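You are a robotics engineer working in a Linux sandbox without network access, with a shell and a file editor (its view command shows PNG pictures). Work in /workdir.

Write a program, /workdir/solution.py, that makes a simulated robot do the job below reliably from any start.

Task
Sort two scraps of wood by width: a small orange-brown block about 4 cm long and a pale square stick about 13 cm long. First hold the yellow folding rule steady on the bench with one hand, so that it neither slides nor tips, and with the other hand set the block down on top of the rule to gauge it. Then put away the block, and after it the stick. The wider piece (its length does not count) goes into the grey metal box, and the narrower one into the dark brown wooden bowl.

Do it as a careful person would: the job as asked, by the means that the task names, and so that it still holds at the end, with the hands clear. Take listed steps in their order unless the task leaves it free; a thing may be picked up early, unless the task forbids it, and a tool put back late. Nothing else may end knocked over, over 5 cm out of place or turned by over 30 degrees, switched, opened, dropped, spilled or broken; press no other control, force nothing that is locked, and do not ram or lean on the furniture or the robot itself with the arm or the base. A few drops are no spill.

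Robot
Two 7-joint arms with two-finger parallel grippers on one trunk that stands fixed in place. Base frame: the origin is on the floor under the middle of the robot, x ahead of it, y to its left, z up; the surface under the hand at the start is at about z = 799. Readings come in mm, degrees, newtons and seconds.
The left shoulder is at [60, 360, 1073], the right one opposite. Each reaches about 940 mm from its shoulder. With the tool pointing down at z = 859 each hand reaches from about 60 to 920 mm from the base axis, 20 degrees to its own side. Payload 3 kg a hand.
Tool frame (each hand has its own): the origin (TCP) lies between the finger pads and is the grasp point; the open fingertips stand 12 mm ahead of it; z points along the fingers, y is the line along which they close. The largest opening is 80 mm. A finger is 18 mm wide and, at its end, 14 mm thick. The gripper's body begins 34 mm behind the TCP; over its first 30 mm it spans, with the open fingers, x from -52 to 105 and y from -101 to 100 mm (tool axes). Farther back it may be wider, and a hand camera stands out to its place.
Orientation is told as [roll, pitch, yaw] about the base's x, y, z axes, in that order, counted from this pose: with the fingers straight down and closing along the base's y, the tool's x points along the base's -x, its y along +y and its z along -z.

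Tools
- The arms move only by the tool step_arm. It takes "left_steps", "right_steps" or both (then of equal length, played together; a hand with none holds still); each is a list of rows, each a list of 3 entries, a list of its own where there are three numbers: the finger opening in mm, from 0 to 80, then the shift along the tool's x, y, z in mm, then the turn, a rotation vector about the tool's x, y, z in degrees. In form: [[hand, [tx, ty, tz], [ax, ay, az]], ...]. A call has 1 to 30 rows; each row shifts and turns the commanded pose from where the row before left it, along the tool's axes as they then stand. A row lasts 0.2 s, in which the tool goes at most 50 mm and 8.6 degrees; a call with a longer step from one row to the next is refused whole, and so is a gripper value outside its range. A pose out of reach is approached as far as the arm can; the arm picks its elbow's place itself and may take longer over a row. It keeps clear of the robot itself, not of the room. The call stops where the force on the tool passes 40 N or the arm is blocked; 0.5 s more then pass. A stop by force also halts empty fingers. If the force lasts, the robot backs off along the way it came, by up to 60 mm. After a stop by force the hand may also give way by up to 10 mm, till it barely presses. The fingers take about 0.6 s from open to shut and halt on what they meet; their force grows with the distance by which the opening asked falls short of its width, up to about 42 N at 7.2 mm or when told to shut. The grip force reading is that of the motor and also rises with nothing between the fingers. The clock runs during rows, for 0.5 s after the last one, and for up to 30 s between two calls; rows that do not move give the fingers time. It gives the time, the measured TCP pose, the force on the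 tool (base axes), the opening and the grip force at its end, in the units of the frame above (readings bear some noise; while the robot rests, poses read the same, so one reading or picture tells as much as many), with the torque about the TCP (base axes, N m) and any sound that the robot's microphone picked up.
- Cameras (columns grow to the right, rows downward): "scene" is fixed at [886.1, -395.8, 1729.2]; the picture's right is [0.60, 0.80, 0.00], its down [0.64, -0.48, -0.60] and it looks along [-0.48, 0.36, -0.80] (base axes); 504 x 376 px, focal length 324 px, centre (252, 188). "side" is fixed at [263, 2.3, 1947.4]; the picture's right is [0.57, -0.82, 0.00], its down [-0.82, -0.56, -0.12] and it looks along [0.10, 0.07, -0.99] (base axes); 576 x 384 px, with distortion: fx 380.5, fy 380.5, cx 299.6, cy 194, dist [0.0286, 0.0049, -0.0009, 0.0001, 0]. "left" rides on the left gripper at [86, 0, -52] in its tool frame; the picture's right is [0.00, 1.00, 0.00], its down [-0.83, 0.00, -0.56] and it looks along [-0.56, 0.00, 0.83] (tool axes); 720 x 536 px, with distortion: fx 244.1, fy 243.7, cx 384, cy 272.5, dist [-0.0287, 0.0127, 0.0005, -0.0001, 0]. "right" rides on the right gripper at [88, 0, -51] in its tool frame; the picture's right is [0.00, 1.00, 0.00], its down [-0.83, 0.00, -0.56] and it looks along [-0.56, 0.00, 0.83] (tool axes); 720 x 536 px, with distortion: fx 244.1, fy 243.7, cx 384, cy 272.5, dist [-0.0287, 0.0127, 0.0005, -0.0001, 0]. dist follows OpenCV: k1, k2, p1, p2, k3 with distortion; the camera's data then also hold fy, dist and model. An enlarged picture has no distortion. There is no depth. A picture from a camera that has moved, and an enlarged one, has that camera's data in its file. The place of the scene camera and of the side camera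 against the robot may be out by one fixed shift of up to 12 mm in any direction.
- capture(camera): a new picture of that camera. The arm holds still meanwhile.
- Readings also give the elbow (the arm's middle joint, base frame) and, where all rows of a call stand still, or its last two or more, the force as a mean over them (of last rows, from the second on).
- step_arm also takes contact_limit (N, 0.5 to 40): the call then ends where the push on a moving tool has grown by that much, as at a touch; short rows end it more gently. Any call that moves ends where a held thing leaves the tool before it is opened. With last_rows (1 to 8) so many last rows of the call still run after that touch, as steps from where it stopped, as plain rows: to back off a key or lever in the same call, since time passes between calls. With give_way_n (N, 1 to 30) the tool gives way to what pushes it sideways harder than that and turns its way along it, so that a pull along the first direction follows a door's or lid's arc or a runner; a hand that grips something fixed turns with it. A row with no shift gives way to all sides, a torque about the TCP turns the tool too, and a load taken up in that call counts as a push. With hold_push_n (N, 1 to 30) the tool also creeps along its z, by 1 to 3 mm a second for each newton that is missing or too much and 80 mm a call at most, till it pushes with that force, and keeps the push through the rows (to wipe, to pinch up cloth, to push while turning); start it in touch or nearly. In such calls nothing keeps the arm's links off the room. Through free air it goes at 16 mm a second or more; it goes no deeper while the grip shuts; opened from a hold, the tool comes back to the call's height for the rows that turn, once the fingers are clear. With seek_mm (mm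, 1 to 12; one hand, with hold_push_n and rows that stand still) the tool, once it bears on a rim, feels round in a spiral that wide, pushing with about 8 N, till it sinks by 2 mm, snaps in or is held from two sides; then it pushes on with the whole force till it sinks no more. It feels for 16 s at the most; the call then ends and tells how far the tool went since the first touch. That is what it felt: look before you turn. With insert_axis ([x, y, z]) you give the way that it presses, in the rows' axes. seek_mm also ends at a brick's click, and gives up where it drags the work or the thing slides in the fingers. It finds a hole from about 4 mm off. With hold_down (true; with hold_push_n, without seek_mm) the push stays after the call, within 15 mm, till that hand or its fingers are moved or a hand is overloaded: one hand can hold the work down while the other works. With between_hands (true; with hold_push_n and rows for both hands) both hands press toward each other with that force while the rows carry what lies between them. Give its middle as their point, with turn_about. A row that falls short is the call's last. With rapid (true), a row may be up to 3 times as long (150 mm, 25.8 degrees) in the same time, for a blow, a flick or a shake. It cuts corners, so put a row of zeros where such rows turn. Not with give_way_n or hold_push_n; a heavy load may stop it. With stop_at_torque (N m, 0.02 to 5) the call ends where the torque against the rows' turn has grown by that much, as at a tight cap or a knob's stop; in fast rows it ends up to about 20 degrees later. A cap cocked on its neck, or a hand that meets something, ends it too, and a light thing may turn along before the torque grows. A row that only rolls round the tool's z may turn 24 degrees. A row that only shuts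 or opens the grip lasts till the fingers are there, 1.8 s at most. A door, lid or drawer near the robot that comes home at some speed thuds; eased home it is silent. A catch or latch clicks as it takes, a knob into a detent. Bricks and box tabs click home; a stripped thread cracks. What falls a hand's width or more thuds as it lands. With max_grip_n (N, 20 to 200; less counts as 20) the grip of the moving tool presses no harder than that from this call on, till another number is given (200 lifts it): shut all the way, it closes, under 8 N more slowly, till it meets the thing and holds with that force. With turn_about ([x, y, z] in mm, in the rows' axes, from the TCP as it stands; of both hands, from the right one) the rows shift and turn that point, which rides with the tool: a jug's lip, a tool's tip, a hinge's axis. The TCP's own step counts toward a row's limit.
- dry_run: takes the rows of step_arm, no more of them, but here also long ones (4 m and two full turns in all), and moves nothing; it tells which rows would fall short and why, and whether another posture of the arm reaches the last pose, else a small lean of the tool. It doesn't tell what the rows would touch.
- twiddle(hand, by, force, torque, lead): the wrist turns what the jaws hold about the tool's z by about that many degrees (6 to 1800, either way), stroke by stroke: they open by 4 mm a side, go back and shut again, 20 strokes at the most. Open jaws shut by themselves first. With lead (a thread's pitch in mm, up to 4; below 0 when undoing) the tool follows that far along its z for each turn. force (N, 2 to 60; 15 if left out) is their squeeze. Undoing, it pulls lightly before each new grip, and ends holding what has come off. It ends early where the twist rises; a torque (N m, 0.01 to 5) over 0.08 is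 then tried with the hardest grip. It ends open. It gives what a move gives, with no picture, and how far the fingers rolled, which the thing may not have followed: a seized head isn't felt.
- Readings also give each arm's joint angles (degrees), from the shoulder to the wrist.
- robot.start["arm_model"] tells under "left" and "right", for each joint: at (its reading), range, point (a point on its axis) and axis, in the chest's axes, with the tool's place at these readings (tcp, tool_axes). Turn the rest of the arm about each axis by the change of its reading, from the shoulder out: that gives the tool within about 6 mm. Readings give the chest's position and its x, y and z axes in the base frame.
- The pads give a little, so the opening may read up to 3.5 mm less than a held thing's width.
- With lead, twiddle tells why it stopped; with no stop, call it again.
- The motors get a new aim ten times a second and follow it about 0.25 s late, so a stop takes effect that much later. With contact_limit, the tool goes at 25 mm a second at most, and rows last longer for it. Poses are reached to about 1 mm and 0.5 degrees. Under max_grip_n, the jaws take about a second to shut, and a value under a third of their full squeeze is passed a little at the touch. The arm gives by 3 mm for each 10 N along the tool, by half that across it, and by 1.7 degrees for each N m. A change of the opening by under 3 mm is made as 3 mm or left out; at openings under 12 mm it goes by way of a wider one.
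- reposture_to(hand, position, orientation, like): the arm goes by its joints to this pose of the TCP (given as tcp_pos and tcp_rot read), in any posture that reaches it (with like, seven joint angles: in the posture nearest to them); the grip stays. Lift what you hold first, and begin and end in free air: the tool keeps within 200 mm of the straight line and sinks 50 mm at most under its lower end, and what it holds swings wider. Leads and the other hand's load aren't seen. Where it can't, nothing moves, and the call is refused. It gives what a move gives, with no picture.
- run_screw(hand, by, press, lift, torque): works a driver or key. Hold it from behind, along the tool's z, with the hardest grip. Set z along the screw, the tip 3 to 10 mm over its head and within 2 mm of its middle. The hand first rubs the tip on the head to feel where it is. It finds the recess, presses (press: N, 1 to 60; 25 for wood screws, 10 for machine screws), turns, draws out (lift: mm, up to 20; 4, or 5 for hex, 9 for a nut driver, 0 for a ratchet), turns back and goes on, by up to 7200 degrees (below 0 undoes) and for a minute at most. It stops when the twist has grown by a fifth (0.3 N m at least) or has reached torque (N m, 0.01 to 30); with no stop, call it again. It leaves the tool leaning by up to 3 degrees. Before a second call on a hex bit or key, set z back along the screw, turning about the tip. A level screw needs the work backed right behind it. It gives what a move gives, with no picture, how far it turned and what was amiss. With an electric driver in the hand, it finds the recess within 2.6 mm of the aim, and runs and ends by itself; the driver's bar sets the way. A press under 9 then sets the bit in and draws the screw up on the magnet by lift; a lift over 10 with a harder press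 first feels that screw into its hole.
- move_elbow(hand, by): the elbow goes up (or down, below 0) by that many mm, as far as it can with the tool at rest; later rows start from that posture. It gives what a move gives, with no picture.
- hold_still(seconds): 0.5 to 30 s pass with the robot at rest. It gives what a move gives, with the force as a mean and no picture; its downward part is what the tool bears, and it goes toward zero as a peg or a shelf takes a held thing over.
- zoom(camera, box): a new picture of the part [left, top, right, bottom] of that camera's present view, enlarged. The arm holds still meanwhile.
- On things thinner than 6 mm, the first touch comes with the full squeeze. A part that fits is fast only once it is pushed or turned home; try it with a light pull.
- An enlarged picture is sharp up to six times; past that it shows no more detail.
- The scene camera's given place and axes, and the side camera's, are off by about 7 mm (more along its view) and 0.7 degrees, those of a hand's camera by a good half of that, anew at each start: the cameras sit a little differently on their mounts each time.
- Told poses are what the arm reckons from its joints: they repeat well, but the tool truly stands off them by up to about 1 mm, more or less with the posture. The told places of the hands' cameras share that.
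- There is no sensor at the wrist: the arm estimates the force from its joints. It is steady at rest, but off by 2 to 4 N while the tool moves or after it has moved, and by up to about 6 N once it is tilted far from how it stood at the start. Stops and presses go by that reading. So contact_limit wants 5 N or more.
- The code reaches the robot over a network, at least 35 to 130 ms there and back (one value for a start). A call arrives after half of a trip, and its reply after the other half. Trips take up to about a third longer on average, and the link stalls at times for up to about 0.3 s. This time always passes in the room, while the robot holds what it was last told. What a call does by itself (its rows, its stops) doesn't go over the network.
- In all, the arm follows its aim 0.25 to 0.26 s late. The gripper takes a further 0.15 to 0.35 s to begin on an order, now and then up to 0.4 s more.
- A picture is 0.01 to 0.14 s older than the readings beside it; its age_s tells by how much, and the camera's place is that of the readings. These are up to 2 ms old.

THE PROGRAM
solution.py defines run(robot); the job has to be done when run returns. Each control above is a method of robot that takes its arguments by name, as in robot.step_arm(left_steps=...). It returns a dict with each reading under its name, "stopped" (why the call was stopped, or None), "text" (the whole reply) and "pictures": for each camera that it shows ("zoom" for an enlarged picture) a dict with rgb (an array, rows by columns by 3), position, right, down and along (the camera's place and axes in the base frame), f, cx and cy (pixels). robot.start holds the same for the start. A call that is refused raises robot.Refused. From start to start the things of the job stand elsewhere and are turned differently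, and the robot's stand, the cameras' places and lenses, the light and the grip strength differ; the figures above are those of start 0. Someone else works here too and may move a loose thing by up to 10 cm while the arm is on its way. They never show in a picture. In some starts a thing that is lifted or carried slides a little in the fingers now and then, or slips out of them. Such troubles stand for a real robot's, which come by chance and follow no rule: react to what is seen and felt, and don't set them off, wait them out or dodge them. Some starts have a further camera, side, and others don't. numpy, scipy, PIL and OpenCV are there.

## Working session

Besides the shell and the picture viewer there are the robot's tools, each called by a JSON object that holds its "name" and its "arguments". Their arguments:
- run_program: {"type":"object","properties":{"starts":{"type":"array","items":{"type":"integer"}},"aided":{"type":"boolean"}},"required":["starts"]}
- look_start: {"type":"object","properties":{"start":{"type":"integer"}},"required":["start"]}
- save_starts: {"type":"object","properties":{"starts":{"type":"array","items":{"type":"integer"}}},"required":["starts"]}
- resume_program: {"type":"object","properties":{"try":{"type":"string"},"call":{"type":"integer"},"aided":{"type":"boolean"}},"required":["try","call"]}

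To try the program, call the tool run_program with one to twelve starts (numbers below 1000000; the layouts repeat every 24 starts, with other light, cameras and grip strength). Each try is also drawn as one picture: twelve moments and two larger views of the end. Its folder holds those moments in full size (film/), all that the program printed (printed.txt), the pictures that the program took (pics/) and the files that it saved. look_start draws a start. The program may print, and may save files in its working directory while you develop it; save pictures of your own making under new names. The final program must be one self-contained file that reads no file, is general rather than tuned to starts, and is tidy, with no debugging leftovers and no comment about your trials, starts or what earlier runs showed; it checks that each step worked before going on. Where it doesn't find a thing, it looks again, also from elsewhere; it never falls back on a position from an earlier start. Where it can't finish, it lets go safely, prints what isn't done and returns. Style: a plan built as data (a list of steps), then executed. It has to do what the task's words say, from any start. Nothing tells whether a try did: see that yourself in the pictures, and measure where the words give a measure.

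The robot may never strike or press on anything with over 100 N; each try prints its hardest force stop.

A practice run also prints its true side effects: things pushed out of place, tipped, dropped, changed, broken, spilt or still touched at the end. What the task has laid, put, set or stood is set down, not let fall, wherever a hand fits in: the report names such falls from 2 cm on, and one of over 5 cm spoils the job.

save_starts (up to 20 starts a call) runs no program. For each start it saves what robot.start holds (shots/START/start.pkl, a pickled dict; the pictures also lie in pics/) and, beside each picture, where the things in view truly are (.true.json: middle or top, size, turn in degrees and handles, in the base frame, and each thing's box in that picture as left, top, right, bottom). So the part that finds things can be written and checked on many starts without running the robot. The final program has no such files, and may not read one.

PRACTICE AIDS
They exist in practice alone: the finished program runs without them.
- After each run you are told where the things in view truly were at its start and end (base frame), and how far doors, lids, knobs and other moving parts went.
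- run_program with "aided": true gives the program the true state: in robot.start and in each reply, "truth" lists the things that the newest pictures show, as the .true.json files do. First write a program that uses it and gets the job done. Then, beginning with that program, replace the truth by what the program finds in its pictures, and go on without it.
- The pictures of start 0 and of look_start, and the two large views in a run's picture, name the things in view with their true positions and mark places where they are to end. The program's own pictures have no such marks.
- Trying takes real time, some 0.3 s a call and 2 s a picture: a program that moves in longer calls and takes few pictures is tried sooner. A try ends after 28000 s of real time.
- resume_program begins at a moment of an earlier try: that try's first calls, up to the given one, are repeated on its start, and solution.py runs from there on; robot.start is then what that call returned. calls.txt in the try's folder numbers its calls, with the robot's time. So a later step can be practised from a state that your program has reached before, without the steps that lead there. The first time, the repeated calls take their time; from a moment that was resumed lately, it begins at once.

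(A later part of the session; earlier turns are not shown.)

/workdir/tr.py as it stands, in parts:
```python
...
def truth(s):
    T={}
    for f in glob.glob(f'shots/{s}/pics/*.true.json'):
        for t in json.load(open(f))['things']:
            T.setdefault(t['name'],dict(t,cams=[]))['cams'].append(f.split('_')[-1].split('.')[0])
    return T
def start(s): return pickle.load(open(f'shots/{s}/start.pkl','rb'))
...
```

View /workdir/v/m.png

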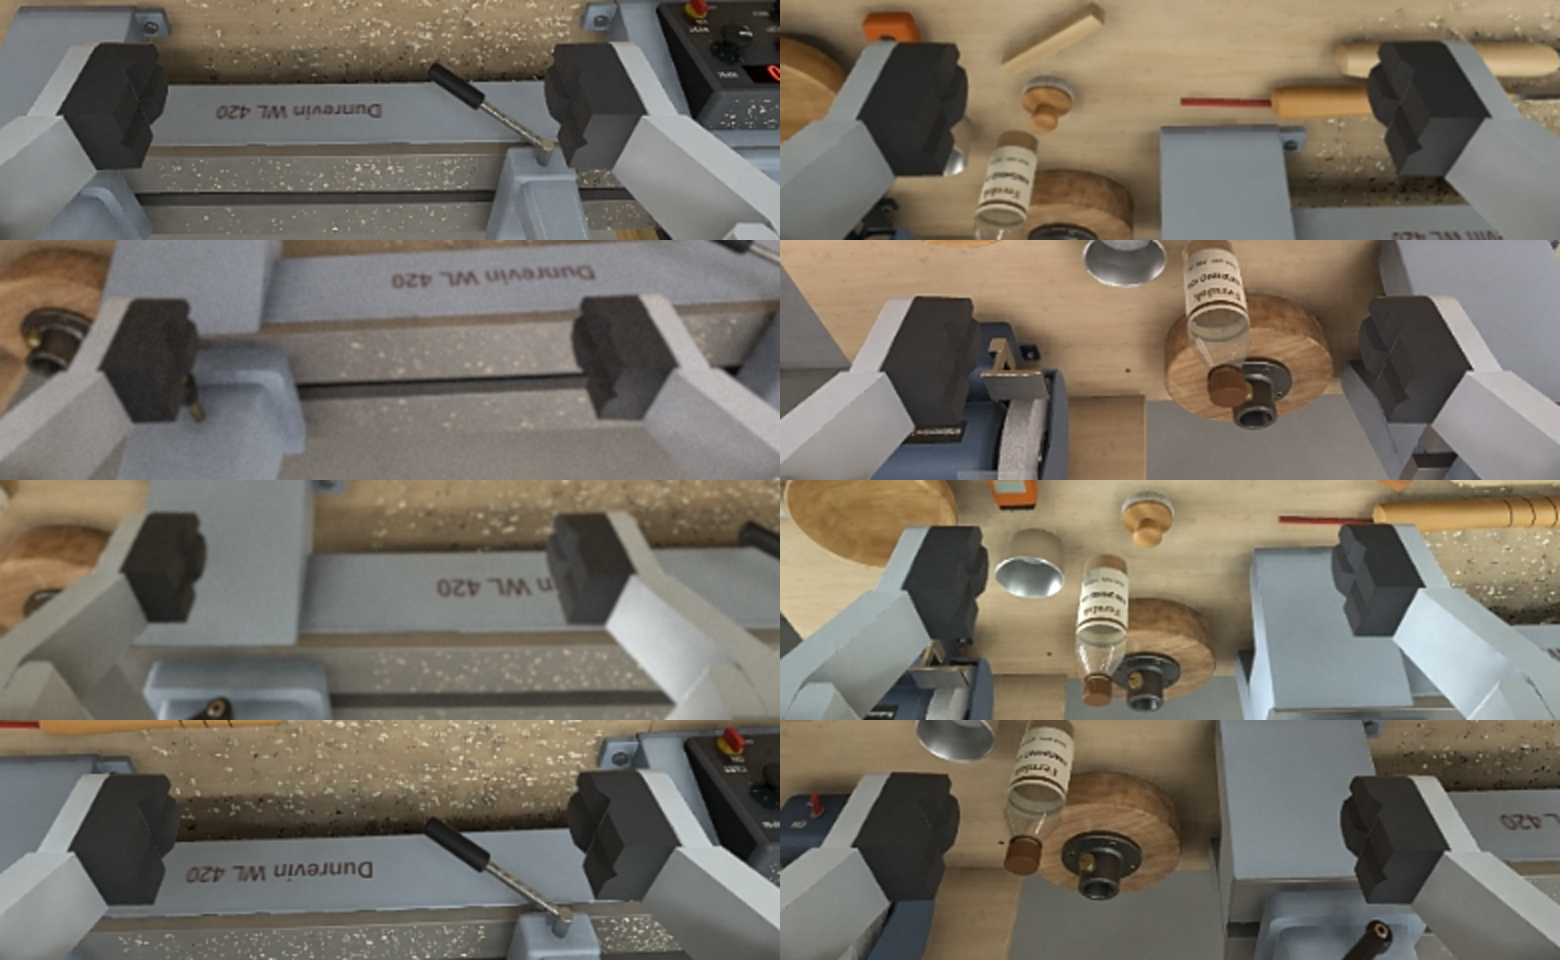

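View /workdir/v/m1.png

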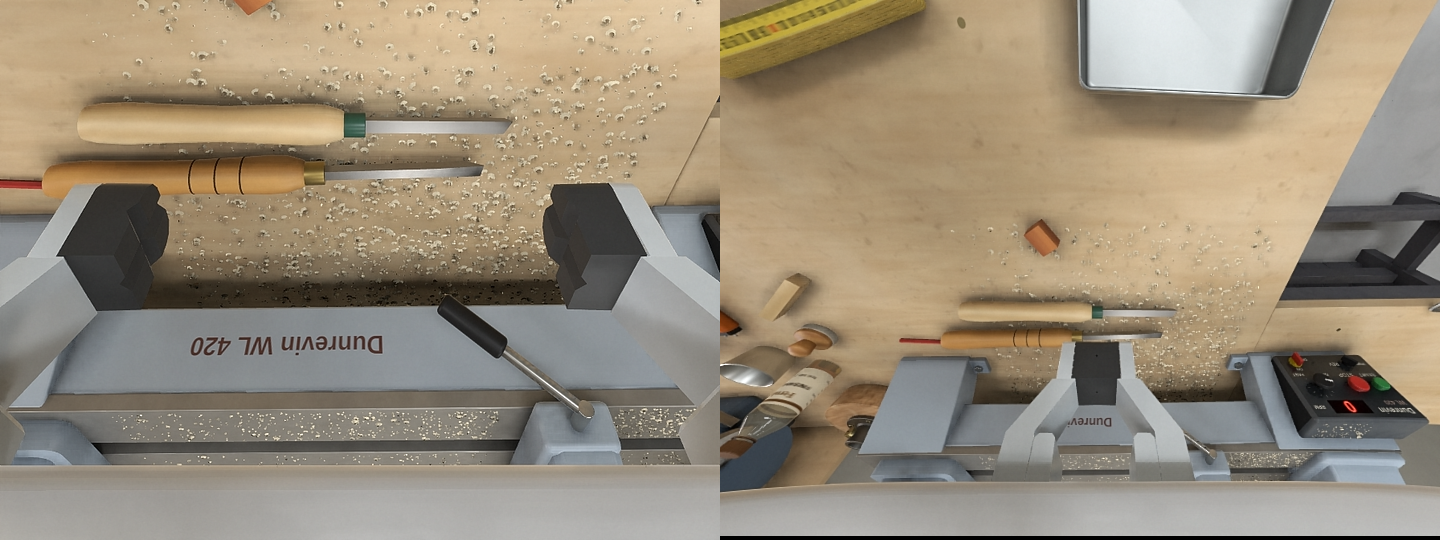

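```bash
cd /workdir; mkdir -p src; cat > src/a_head.py <<'E'
"""Gauge a wooden block on a folding rule, then sort block and stick by width.

Lengths are in mm and angles in degrees, in the base frame. A pose is the
vector [x, y, z, roll, pitch, yaw] of a hand's TCP. The job itself is the list
PLAN at the end of the file.
"""
import itertools
from dataclasses import dataclass, replace

import cv2
import numpy as np
from scipy import ndimage
from scipy.optimize import least_squares
from scipy.spatial.distance import cdist
from scipy.spatial.transform import Rotation

HANDS = ("left", "right")
SIDE = {"left": 1.0, "right": -1.0}
OTHER = {"left": "right", "right": "left"}

# The robot.
FINGERS_DOWN = np.diag([-1.0, 1.0, -1.0])
SHOULDER = {hand: np.array([60.0, 360.0 * SIDE[hand], 1073.0]) for hand in HANDS}
UPPER_ARM, FOREARM, WRIST_OFFSET, WRIST_TO_TCP = 327.0, 393.0, 88.0, 207.0
FULL_OPENING = 80.0
TIP_AHEAD = 12.0
BODY_BEHIND = 34.0
MAX_ROWS = 30

# The workplace: rough bench height, the stretch of it that is searched, and the
# rough length, width and height by which each thing is recognised.
BENCH_GUESS = 800.0
WORK_AREA = ((220.0, 880.0), (-720.0, 720.0))
SIZES = {
    "rule": (235.0, 17.0, 34.0),
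    "block": (42.0, 28.0, 24.0),
    "stick": (130.0, 20.0, 20.0),
    "box": (200.0, 140.0, 60.0),
    "bowl": (167.0, 167.0, 62.0),
}


class StepFailed(Exception):
    """A step of the plan did not have the effect it should have."""


# --------------------------------------------------------------------------
# Geometry
# --------------------------------------------------------------------------

def heading(yaw):
    return np.array([np.cos(np.radians(yaw)), np.sin(np.radians(yaw))])


def wrapped(angle, period=360.0):
    return (angle + period / 2) % period - period / 2


def tool_axes(pose):
    return Rotation.from_euler("xyz", pose[3:], degrees=True).as_matrix() @ FINGERS_DOWN


def from_tool(pose, points):
    return np.asarray(points) @ tool_axes(pose).T + pose[:3]


def shifted(pose, dx=0.0, dy=0.0, dz=0.0):
    return pose + [dx, dy, dz, 0, 0, 0]


def at_height(pose, z):
    return shifted(pose, dz=z - pose[2])


def lattice(*axes):
    """All combinations of the given coordinates, one point a row."""
    return np.stack(np.meshgrid(*axes, indexing="ij"), -1).reshape(-1, len(axes))


@dataclass(frozen=True)
class Thing:
    """An upright thing: middle in the plane, turn, size and height of its foot."""
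    name: str
    xy: np.ndarray
    yaw: float
    size: tuple
    foot: float

    @property
    def top(self):
        return self.foot + self.size[2]

    @property
    def axes(self):
        return np.array([heading(self.yaw), heading(self.yaw + 90)])

    def gap_to(self, points):
        """Distance of points from the thing; a vessel counts by its wall."""
        local = (points[:, :2] - self.xy) @ self.axes.T
        if self.name == "bowl":
            aside = np.linalg.norm(local, axis=1) - self.size[0] / 2
        else:
            aside = (np.abs(local) - np.array(self.size[:2]) / 2).max(axis=1)
        if self.name in ("box", "bowl"):
            aside = np.abs(aside + 2) - 6
        return np.maximum(aside, points[:, 2] - self.top)

    def covers(self, xy, margin=0.0):
        local = self.axes @ (xy - self.xy)
        if self.name == "bowl":
            return np.linalg.norm(local) < self.size[0] / 2 + margin
        return bool((np.abs(local) < np.array(self.size[:2]) / 2 + margin).all())


def hand_points(opening):
    """Points on the fingers and on the underside of gripper and camera, in tool axes."""
    body = lattice(np.linspace(-32, 32, 8), np.linspace(-102, 102, 23), [-BODY_BEHIND])
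    mount = lattice(np.linspace(-52, 105, 18), np.linspace(-24, 24, 5), [-BODY_BEHIND])
    fingers = [lattice([-9, 0, 9], side * (opening / 2 + np.linspace(0, thickness, 3)), [z])
               for side in (-1, 1) for z, thickness in ((TIP_AHEAD, 14), (-5, 16), (-20, 26))]
    return np.vstack([body, mount, *fingers])


def arm_bearing(hand, xy):
    dx, dy = xy - SHOULDER[hand][:2]
    return np.degrees(np.arctan2(dy, dx))


def hand_pose(hand, xy, z, yaw, pitch=0.0, roll=0.0):
    """A pose whose yaw is unwrapped round the middle of that wrist's range."""
    middle = arm_bearing(hand, np.asarray(xy)) - 45 * SIDE[hand]
    return np.array([*xy, z, roll, pitch, middle + wrapped(yaw - middle)])


def wrist_strain(hand, pose):
    """0 for a straight wrist, 1 near the end of its turn."""
    turn = SIDE[hand] * (pose[5] - arm_bearing(hand, pose[:2]))
    return turn / 105 if turn > 0 else -turn / 180


def arm_line(hand, pose):
    """Points along the middle of an arm with its elbow up."""
    shoulder = SHOULDER[hand]
    outward = np.append(heading(arm_bearing(hand, pose[:2])), 0)
    back = from_tool(pose, [0, 0, -WRIST_TO_TCP])
    wrist = back - WRIST_OFFSET * outward
    span = np.linalg.norm(wrist - shoulder)
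    along = (wrist - shoulder) / span
    up = np.array([0, 0, 1]) - along[2] * along
    reach = (span ** 2 + UPPER_ARM ** 2 - FOREARM ** 2) / (2 * span)
    rise = np.sqrt(max(UPPER_ARM ** 2 - reach ** 2, 0))
    elbow = shoulder + reach * along + rise * up / np.linalg.norm(up)
    joints = [from_tool(pose, [0, 0, -110]), back, wrist, elbow]
    return np.vstack([np.linspace(a, b, 10) for a, b in zip(joints, joints[1:])])


E
cat > src/b_motion.py <<'E'
# --------------------------------------------------------------------------
# Motion
# --------------------------------------------------------------------------

def rows_along(poses, opening):
    """The rows of step_arm that lead from each pose to the next."""
    rows = []
    for here, there in zip(poses, poses[1:]):
        axes = tool_axes(here)
        turn = Rotation.from_matrix(axes.T @ tool_axes(there)).as_rotvec(degrees=True)
        rows.append([float(opening), (axes.T @ (there[:3] - here[:3])).tolist(), turn.tolist()])
    return rows


def eased(waypoints, stride):
    """Poses at most a stride apart through the waypoints, slowing down at each."""
    poses = [waypoints[0]]
    for here, there in zip(waypoints, waypoints[1:]):
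        change = there - here
        rows = max(np.linalg.norm(change[:3]) / stride, np.abs(change[3:]).sum() / 8.0)
        if rows > 0.005:
            count = int(np.ceil(rows * np.pi / 2))
            shares = (1 - np.cos(np.pi * np.arange(1, count + 1) / count)) / 2
            poses += [here + share * change for share in shares]
    return poses


class Arms:
    """Moves the hands by poses and keeps the newest readings."""

    def __init__(self, robot):
        self.robot = robot
        self.readings = robot.start
        self.opening = {hand: FULL_OPENING for hand in HANDS}

    def pose(self, hand):
        x, y, z = self.readings[f"{hand}_tcp_pos"]
        roll, pitch, yaw = self.readings[f"{hand}_tcp_rot"]
        return hand_pose(hand, (x, y), z, yaw, pitch, roll)

    def width(self, hand):
        return self.readings[f"{hand}_width"]

    def push(self, hand):
        """The upward force on a hand."""
        return self.readings[f"{hand}_contact_force"][2]

    def _rows(self, paths):
        length = max(len(path) for path in paths.values())
        return {f"{hand}_steps": rows_along(path + path[-1:] * (length - len(path)), self.opening[hand])
                for hand, path in paths.items()}

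    def _play(self, paths, **options):
        """Runs the paths; gives the reason if they were cut short."""
        rows = self._rows(paths)
        for first in range(0, max(map(len, rows.values())), MAX_ROWS):
            part = {key: value[first:first + MAX_ROWS] for key, value in rows.items()}
            self.readings = self.robot.step_arm(**part, **options)
            if self.readings["stopped"]:
                return self.readings["stopped"]
        return None

    def can_follow(self, legs):
        """Whether the legs, each a hand and its next pose, can be run one after another."""
        paths = {hand: [self.pose(hand)] for hand, _ in legs}
        for mover, pose in legs:
            for hand, path in paths.items():
                path.append(pose if hand == mover else path[-1])
        try:
            return "fall short" not in self.robot.dry_run(**self._rows(paths))["text"]
        except self.robot.Refused:
            return False

    def move(self, routes, stride=45.0):
        """Takes each hand through its waypoints, in free air."""
        paths = {hand: eased([self.pose(hand), *route], stride) + route[-1:]
                 for hand, route in routes.items()}
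        stopped = self._play(paths)
        if stopped:
            raise StepFailed(f"a move was stopped: {stopped}")
        for hand, route in routes.items():
            if np.linalg.norm((self.pose(hand) - route[-1])[:3]) > 8:
                raise StepFailed(f"the {hand} hand fell short of its goal")

    def settle(self, hand, pose):
        """Takes out what is left between a hand and a pose close by."""
        for _ in range(2):
            if np.abs(self.pose(hand) - pose).max() > 0.4:
                self.move({hand: [pose]}, stride=10.0)

    def feel(self, hand, pose, stride, limit=6.0):
        """Goes slowly straight toward a pose; tells whether it was stopped on the way."""
        here = self.pose(hand)
        count = max(1, int(np.ceil(np.linalg.norm((pose - here)[:3]) / stride)))
        return bool(self._play({hand: list(np.linspace(here, pose, count + 1))}, contact_limit=limit))

    def grip(self, hand, opening):
        """Drives the fingers to an opening; gives the width they stand at."""
        self.opening[hand] = float(np.clip(opening, 0, FULL_OPENING))
        self._play({hand: [self.pose(hand)] * 3})
        return self.width(hand)


E
cat > src/c_truth.py <<'E'
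class Eyes:
    NAMES = {"folding rule": "rule", "wood offcut": "block", "ash pen blank": "stick", "offcut tray": "box", "walnut bowl": "bowl"}
    def __init__(self, robot, arms):
        self.robot, self.arms, self.things, self.bench = robot, arms, {}, BENCH_GUESS
    def look(self, hand):
        r = self.robot.capture(camera=hand)
        for t in r["truth"]:
            if t["name"] in self.NAMES:
                n = self.NAMES[t["name"]]
                self.things[n] = Thing(n, np.array(t["centre"][:2]), t["yaw"], SIZES[n], t["foot_top_z"][0])
                if n == "box": self.bench = t["foot_top_z"][0]
    def crowding(self, points):
        return 0.0


E
cat > src/d_job0.py <<'E'
def lookout(hand, bench, far=False):
    x, y, yaw = (600.0, 210.0, -15.0) if far else (400.0, 310.0, 15.0)
    return hand_pose(hand, (x, SIDE[hand] * y), bench + (250 if far else 290), SIDE[hand] * yaw)


class Job:
    def __init__(self, robot):
        self.robot = robot
        self.arms = Arms(robot)
        self.eyes = Eyes(robot, self.arms)
        self.things = self.eyes.things

    def route(self, start, goal):
        level = max(self.eyes.bench + 105, min(start[2], goal[2]))
        return [at_height(start, max(level, start[2])), at_height(goal, max(level, goal[2])), goal]

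    def travel(self, hand, goal):
        self.arms.move({hand: self.route(self.arms.pose(hand), goal)})

    def cramp(self, pose, opening, ignore):
        points = from_tool(pose, hand_points(opening))
        gap = min(t.gap_to(points).min() for n, t in self.things.items() if n not in ignore)
        gap = min(gap, points[:, 2].min() - self.eyes.bench + 4)
        return 4 * max(0, 8 - gap) + 20 * max(0, 3 - gap)

    def survey(self):
        for far in (True, False):
            self.arms.move({h: [lookout(h, BENCH_GUESS, far)] for h in HANDS})
            for h in HANDS: self.eyes.look(h)

    def grasps(self, hand, thing):
        out = []
        length, width, height = thing.size
        for turn, slide, depth, roll in itertools.product((0, 90, 180, 270), (0, -15, 15, -30, 30), (15, 12, 9), (0, -7, 7)):
            across, along = (length, width) if turn % 180 else (width, length)
            if across > 60 or abs(slide) > along / 4: continue
            pose = hand_pose(hand, thing.xy + slide * heading(thing.yaw + turn), thing.top - depth + TIP_AHEAD, thing.yaw + turn, 0, roll)
            strain = wrist_strain(hand, pose)
            if strain > 1: continue
            cost = self.cramp(pose, across + 20, [thing.name]) + 6 * strain ** 2 + abs(slide) * 0.3 + (15 - depth) * 1.5 + abs(roll) * 2 + (across - width) * 0.3
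            out.append((cost, pose, across))
        return sorted(out, key=lambda c: c[0])

    def pick(self, hand, name):
        arms = self.arms
        for _ in range(4):
            thing = self.things[name]
            for cost, pose, across in self.grasps(hand, thing)[:30]:
                hover = shifted(pose, dz=75)
                if arms.can_follow([(hand, p) for p in self.route(arms.pose(hand), hover) + [pose]]): break
            else: raise StepFailed("no grasp")
            print("grasp", name, round(cost, 1), pose.round(1))
            self.travel(hand, hover)
            self.eyes.look(hand)
            if np.linalg.norm(self.things[name].xy - thing.xy) > 3: continue
            arms.grip(hand, across + 20)
            arms.move({hand: [shifted(pose, dz=28)]})
            arms.settle(hand, shifted(pose, dz=28))
            self.eyes.look(hand)
            if np.linalg.norm(self.things[name].xy - thing.xy) > 3: continue
            print("touch", arms.feel(hand, pose, 3.0), (arms.pose(hand) - pose).round(1))
            print("width", arms.grip(hand, 0))
            self.eyes.look(hand)
            self.below = arms.pose(hand)[2] - thing.foot
            self.across = across
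            arms.move({hand: [at_height(pose, self.eyes.bench + 105)]}, 25)
            self.eyes.look(hand)
            return
        raise StepFailed("pick")

    def stances(self, holder, placer):
        rule = self.things["rule"]
        out = []
        for end in (0, 180):
            outward = heading(rule.yaw + end)
            holds, sets = [], []
            for flip, lean, depth, inset in itertools.product((0, 180), (0, 15, 30), (22, 14), (22, 45)):
                pose = hand_pose(holder, rule.xy + (rule.size[0] / 2 - inset) * outward, rule.top - depth + TIP_AHEAD, rule.yaw + end + flip, -lean if flip else lean)
                s = wrist_strain(holder, pose)
                if s < 1: holds.append((self.cramp(pose, 40, ["rule", "block"]) + 6 * s * s + lean * 0.15 + (22 - depth) * 0.5, pose))
            for turn, inset in itertools.product((0, 90, 180, 270), (38, 60)):
                pose = hand_pose(placer, rule.xy - (rule.size[0] / 2 - inset) * outward, rule.top + self.below, rule.yaw + end + turn)
                s = wrist_strain(placer, pose)
                if s < 1: sets.append((self.cramp(pose, 60, ["rule", "block"]) + 6 * s * s + (5 if turn % 180 else 0), pose))
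            for (c1, hold), (c2, place) in itertools.product(holds, sets):
                arm_gap = cdist(arm_line(holder, hold), arm_line(placer, place)).min()
                hand_gap = cdist(from_tool(hold, hand_points(40))[:, :2], from_tool(place, hand_points(60))[:, :2]).min()
                if hand_gap > 15:
                    out.append((c1 + c2 + 0.3 * max(0, 200 - arm_gap) + 0.3 * max(0, 60 - hand_gap), hold, place, arm_gap, hand_gap))
        return sorted(out, key=lambda c: c[0])

    def hold(self, holder, placer):
        arms = self.arms
        for _ in range(4):
            rule = self.things["rule"]
            for k, (cost, hold, place, ag, hg) in enumerate(self.stances(holder, placer)[:60]):
                away = (place - hold)[:2] / np.linalg.norm((place - hold)[:2])
                wait = at_height(shifted(place, *(50 * away + [0, 90 * SIDE[placer]])), self.eyes.bench + 105)
                hover = shifted(hold, dz=75)
                legs = [(placer, p) for p in self.route(arms.pose(placer), wait)] + [(holder, p) for p in self.route(arms.pose(holder), hover) + [hold]]
                legs += [(placer, p) for p in self.route(wait, place) + [shifted(place, *(-10 * away))]]
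                ok = arms.can_follow(legs)
                print("stance", k, round(cost, 1), hold.round(), place.round(), round(ag), round(hg), ok)
                if ok: break
            else: raise StepFailed("no stance")
            self.travel(placer, wait)
            self.travel(holder, hover)
            self.eyes.look(holder)
            if np.linalg.norm(self.things["rule"].xy - rule.xy) > 3:
                self.travel(holder, lookout(holder, self.eyes.bench)); continue
            arms.grip(holder, 40)
            arms.move({holder: [shifted(hold, dz=32)]})
            arms.settle(holder, shifted(hold, dz=32))
            self.eyes.look(holder)
            print("touch", arms.feel(holder, hold, 3.0), (arms.pose(holder) - hold).round(1))
            arms.settle(holder, hold)
            self.eyes.look(holder)
            print("width", arms.grip(holder, 0), arms.push(holder))
            arms.move({holder: [shifted(arms.pose(holder), dz=-1.5)]})
            print("push", arms.push(holder), (arms.pose(holder) - hold).round(1))
            self.place, self.wait = place, wait
            return

    def gauge(self, holder, placer):
        arms, place = self.arms, self.place
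        self.travel(placer, shifted(place, dz=20))
        arms.settle(placer, shifted(place, dz=20))
        self.eyes.look(placer)
        print("touch", arms.feel(placer, shifted(place, dz=4), 3.0), arms.feel(placer, shifted(place, dz=-6), 0.7, 5), (arms.pose(placer) - place).round(1), arms.push(placer))
        arms.grip(placer, self.across + 20)
        print((arms.pose(placer) - place).round(1), arms.push(placer))
        arms.move({placer: [shifted(place, dz=45)]}, 20)
        self.robot.hold_still(seconds=1.5)
        self.eyes.look(placer); self.eyes.look(holder); self.eyes.look("scene")
        print("on rule", self.things["block"], self.things["rule"])
        again = at_height(place, self.things["block"].top - 10 + TIP_AHEAD)
        arms.move({placer: [shifted(again, dz=15)]}, 20)
        arms.feel(placer, again, 3.0)
        print("width", arms.grip(placer, 0))
        self.below = arms.pose(placer)[2] - self.things["block"].foot
        self.travel(placer, self.wait)
        arms.grip(holder, 40)
        self.travel(holder, lookout(holder, self.eyes.bench))
        arms.grip(holder, 80)

    def put(self, hand, name, vessel):
        arms = self.arms
        for _ in range(4):
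            v = self.things[vessel]
            yaws = [v.yaw + t for t in (0, 90, 180, 270)] if vessel == "box" else [arm_bearing(hand, v.xy)]
            pose = min((hand_pose(hand, v.xy, v.foot + self.below, y) for y in yaws), key=lambda p: wrist_strain(hand, p))
            self.travel(hand, at_height(pose, self.eyes.bench + 105))
            self.eyes.look(hand)
            if np.linalg.norm(self.things[vessel].xy - v.xy) > 3: continue
            arms.feel(hand, shifted(pose, dz=10 if vessel == "box" else 45), 5.0)
            print("touch", arms.feel(hand, at_height(pose, v.top - BODY_BEHIND - 4), 0.8, 5), (arms.pose(hand) - pose).round(1), arms.push(hand), "body over rim", arms.pose(hand)[2] + BODY_BEHIND - v.top)
            self.eyes.look(hand)
            print(self.things[name])
            arms.grip(hand, self.across + 16)
            arms.move({hand: [at_height(pose, self.eyes.bench + 130)]}, 20)
            arms.grip(hand, 80)
            self.eyes.look(hand)
            print(self.things[name])
            self.travel(hand, lookout(hand, self.eyes.bench))
            self.eyes.look(hand)
            return


def run(robot):
    job = Job(robot)
    try:
        job.survey()
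        job.pick("left", "block")
        job.hold("right", "left")
        job.gauge("right", "left")
        job.put("left", "block", "box")
        job.pick("right", "stick")
        job.put("right", "stick", "bowl")
    except StepFailed as e:
        print("FAILED", e)
        robot.hold_still(seconds=1.5)
        for c in ("left", "right", "scene"): job.eyes.look(c)
E
cat > src/z_dev.py <<'E'


# ---- development harness ----
import pickle as _pickle
_run = run
_NAMES = {"folding rule": "rule", "wood offcut": "block", "ash pen blank": "stick", "offcut tray": "box", "walnut bowl": "bowl"}
class _Spy:
    def __init__(self, robot):
        self._r = robot; self.start = robot.start; self.Refused = robot.Refused
        self.n = 0; self.log = []; self.state = {k: v for k, v in robot.start.items() if k.startswith(("left_", "right_", "clock"))}
        self.truth = {}; self._note(robot.start, "start", {})
    def _note(self, r, name, kw):
        self.state.update({k: v for k, v in r.items() if k.startswith(("left_", "right_", "clock"))})
        for t in r.get("truth") or []:
            n = _NAMES.get(t["name"], t["name"]); old = self.truth.get(n)
            if old and np.linalg.norm(np.subtract(old["centre"], t["centre"])) > 1.8:
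                d = {h: np.linalg.norm(np.subtract(self.state[h + "_tcp_pos"], t["centre"])) for h in HANDS}
                if n not in ("block", "stick") or min(d.values()) > 35:
                    print(f"   [truth] call {self.n} t={self.state['clock']} {n} moved {old['centre']} {old.get('yaw')} -> {t['centre']} {t.get('yaw')} tilt {t.get('tilt')}", self.state["left_tcp_pos"], self.state["right_tcp_pos"])
            self.truth[n] = t
        if r.get("stopped"): print(f"   [stop] call {self.n} t={self.state['clock']}", r["stopped"])
        for line in r["text"].split("\n"):
            if name != "start" and not line.startswith(("left_", "right_", "clock", "chest", "taken", "every row")) and "joints allow" not in line and "of its own" not in line and line != "stopped: " + str(r.get("stopped")):
                print(f"   [text] call {self.n}", line[:230])
        self.log.append(dict(n=self.n, call=name, kw={k: v for k, v in kw.items() if "steps" not in k}, state=dict(self.state), truth=dict(self.truth), stopped=r.get("stopped")))
    def __getattr__(self, name):
        def call(**kw):
            self.n += 1
            r = getattr(self._r, name)(**kw)
            self._note(r, name, kw)
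            return r
        return call
def run(robot):
    global _SPY
    _SPY = spy = _Spy(robot)
    try:
        _run(spy)
    finally:
        _pickle.dump(spy.log, open("log.pkl", "wb"))
        print("END", " " * 1500)
E
cat src/a_head.py src/b_motion.py src/c_truth.py src/d_job0.py src/z_dev.py > solution.py; python3 -c "import solution"
```

```text
(no output)
```

{"name": "run_program", "arguments": {"starts": [0], "aided": true}}

```text
start 0: the program ran to its end; ended at 128 s after 87 calls; force stops 0; side effects: none; picture: runs/003_start0/film.png
truly, at the start (base frame, mm): folding rule middle [398.0, 105.0, 816.0], turned 105.0 degrees; wood offcut middle [615.0, 299.0, 811.0], turned -146.0 degrees; offcut tray middle [376.0, 468.0, 829.0], turned -92.0 degrees; ash pen blank middle [730.0, -166.0, 809.0], turned 128.0 degrees; walnut bowl middle [492.0, -318.0, 830.0], turned 110.0 degrees; skew scraper middle [755.0, 327.0, 817.0], turned 89.0 degrees; banjo lock lever middle [897.0, 500.0, 938.0], turned to -0.0 degrees (shut 0.0, open 70.0)
truly, at the end (base frame, mm): folding rule middle [397.0, 105.0, 816.0], turned 105.0 degrees; wood offcut middle [377.0, 468.0, 815.0], turned 178.0 degrees; offcut tray middle [376.0, 468.0, 829.0], turned -92.0 degrees; ash pen blank middle [492.0, -317.0, 841.0], turned 6.0 degrees; walnut bowl middle [492.0, -318.0, 830.0], turned 110.0 degrees; meter power button middle [718.0, -330.0, 822.0], slid to -0.0 (shut 0.0, open 2.0); skew scraper middle [755.0, 327.0, 817.0], turned 89.0 degrees
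truly, parts that move: banjo lock lever turns from 0 (shut) to 70 (open) degrees: -0 at the start, -0 to -0 on the way, -0 at the end; meter power button slides from 0 (shut) to 2 (open) mm: -0 at the start, -0 to -0 on the way, -0 at the end; tailstock lock lever turns from 0 (shut) to 80 (open) degrees: -0 at the start, -0 to -0 on the way, -0 at the end; cherry faceplate screw turns from 0 (shut) to 180 (open) degrees: 0 at the start, 0 to 0 on the way, 0 at the end
.5  0.   4.3  0.  -0.5  0.2] 0.4 body over rim 4.7999999999999545
Thing(name='block', xy=array([377., 468.]), yaw=178.0, size=(42.0, 28.0, 24.0), foot=803.0)
Thing(name='block', xy=array([377., 468.]), yaw=178.0, size=(42.0, 28.0, 24.0), foot=803.0)
grasp stick 2.3 [ 730. -166.  816.    0.    0.  128.]
touch False [-0.3  0.5  0.2 -0.2 -0.1  0.2]
width 19.2
   [stop] call 80 t=120.2 stopped in row 13 (right hand): the force on the tool changed by as much as was asked; the commanded pose now lies on the row's line, as far along as the tool got
   [text] call 80 stopped in row 13 (right hand): the force on the tool changed by as much as was asked; the commanded pose now lies on the row's line, as far along as the tool got
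touch True [-0.3  1.  37.   0.   0.1 -0.1] 0.5 body over rim 26.299999999999955
Thing(name='stick', xy=array([ 492., -316.]), yaw=6.0, size=(130.0, 20.0, 20.0), foot=831.0)
Thing(name='stick', xy=array([ 492., -317.]), yaw=6.0, size=(130.0, 20.0, 20.0), foot=830.0)
END
```

```bash
cd /workdir; ls runs/003_start0; cut -c1-260 runs/003_start0/printed.txt | sed 's/ *$//'
```

```text
calls.txt
film
film.png
log.pkl
pics
printed.txt
solution.py
grasp block 0.9 [615. 299. 820.   0.   0.  34.]
touch False [ 0.2  0.1 -0.2  0.   0.  -0.3]
width 27.2
stance 0 3.3 [423.  13. 823.   0. -15. 105.] [377. 182. 854.   0.   0. -75.] 206 82 True
touch False [-0.2 -0.5  0.   0.   0.2 -0.2]
width 17.0 3.1
push 3.1 [ 0.1  0.5 -0.2 -0.1 -0.3  0.4]
   [stop] call 37 t=50.4 stopped in row 10 (left hand): the force on the tool changed by as much as was asked; the commanded pose now lies on the row's line, as far along as the tool got
   [text] call 37 stopped in row 10 (left hand): the force on the tool changed by as much as was asked; the commanded pose now lies on the row's line, as far along as the tool got
touch False True [-0.3  0.   0.   0.3  0.2  0. ] 0.2
[-0.2  0.  -0.1  0.3  0.2  0. ] 0.2
on rule Thing(name='block', xy=array([377., 182.]), yaw=105.0, size=(42.0, 28.0, 24.0), foot=833.0) Thing(name='rule', xy=array([397., 105.]), yaw=105.0, size=(235.0, 17.0, 34.0), foot=799.0)
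width 27.0
   [stop] call 55 t=82.1 stopped in row 9 (left hand): the force on the tool changed by as much as was asked; the commanded pose now lies on the row's line, as far along as the tool got
   [text] call 55 stopped in row 9 (left hand): the force on the tool changed by as much as was asked; the commanded pose now lies on the row's line, as far along as the tool got
touch True [ 0.5  0.   4.3  0.  -0.5  0.2] 0.4 body over rim 4.7999999999999545
Thing(name='block', xy=array([377., 468.]), yaw=178.0, size=(42.0, 28.0, 24.0), foot=803.0)
Thing(name='block', xy=array([377., 468.]), yaw=178.0, size=(42.0, 28.0, 24.0), foot=803.0)
grasp stick 2.3 [ 730. -166.  816.    0.    0.  128.]
touch False [-0.3  0.5  0.2 -0.2 -0.1  0.2]
width 19.2
   [stop] call 80 t=120.2 stopped in row 13 (right hand): the force on the tool changed by as much as was asked; the commanded pose now lies on the row's line, as far along as the tool got
   [text] call 80 stopped in row 13 (right hand): the force on the tool changed by as much as was asked; the commanded pose now lies on the row's line, as far along as the tool got
touch True [-0.3  1.  37.   0.   0.1 -0.1] 0.5 body over rim 26.299999999999955
Thing(name='stick', xy=array([ 492., -316.]), yaw=6.0, size=(130.0, 20.0, 20.0), foot=831.0)
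Thing(name='stick', xy=array([ 492., -317.]), yaw=6.0, size=(130.0, 20.0, 20.0), foot=830.0)
END
```

View /workdir/runs/003_start0/film.png

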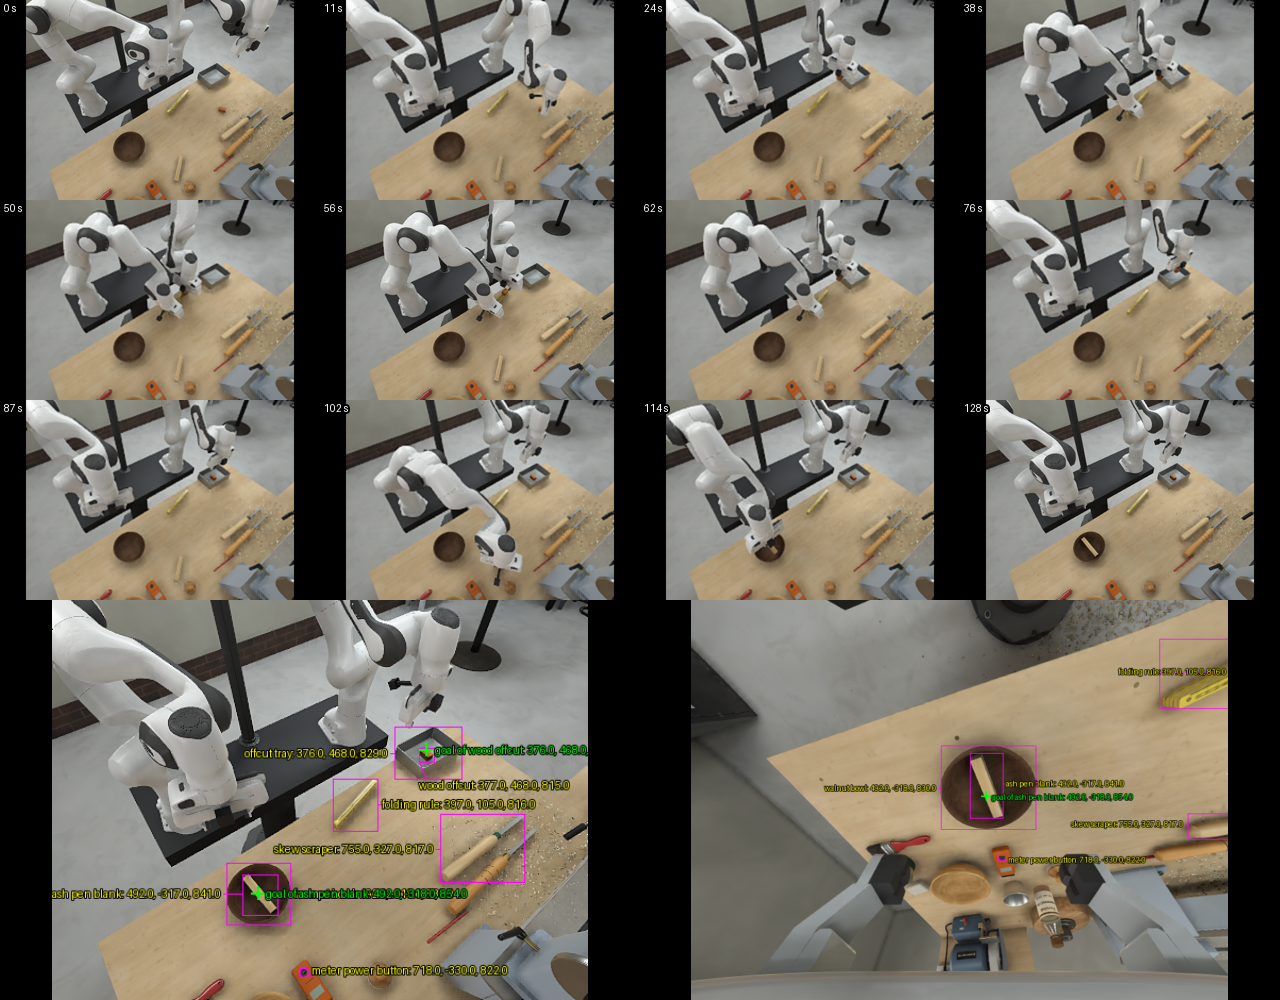

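```bash
cd /workdir; sed -i 's/and line != "stopped: " + str(r.get("stopped"))/and line != r.get("stopped")/; s/print(f"   \[stop\] call {self.n} t={self.state\[.clock.\]}", r\["stopped"\])/print(f"   [stop] call {self.n}", r["stopped"].replace("the force on the tool changed by as much as was asked; the commanded pose now lies on the row'"'"'s line, as far along as the tool got", "touch"))/' src/z_dev.py; cat src/a_head.py src/b_motion.py src/c_truth.py src/d_job0.py src/z_dev.py > solution.py; python3 -c "import solution"
```

```text
(no output)
```

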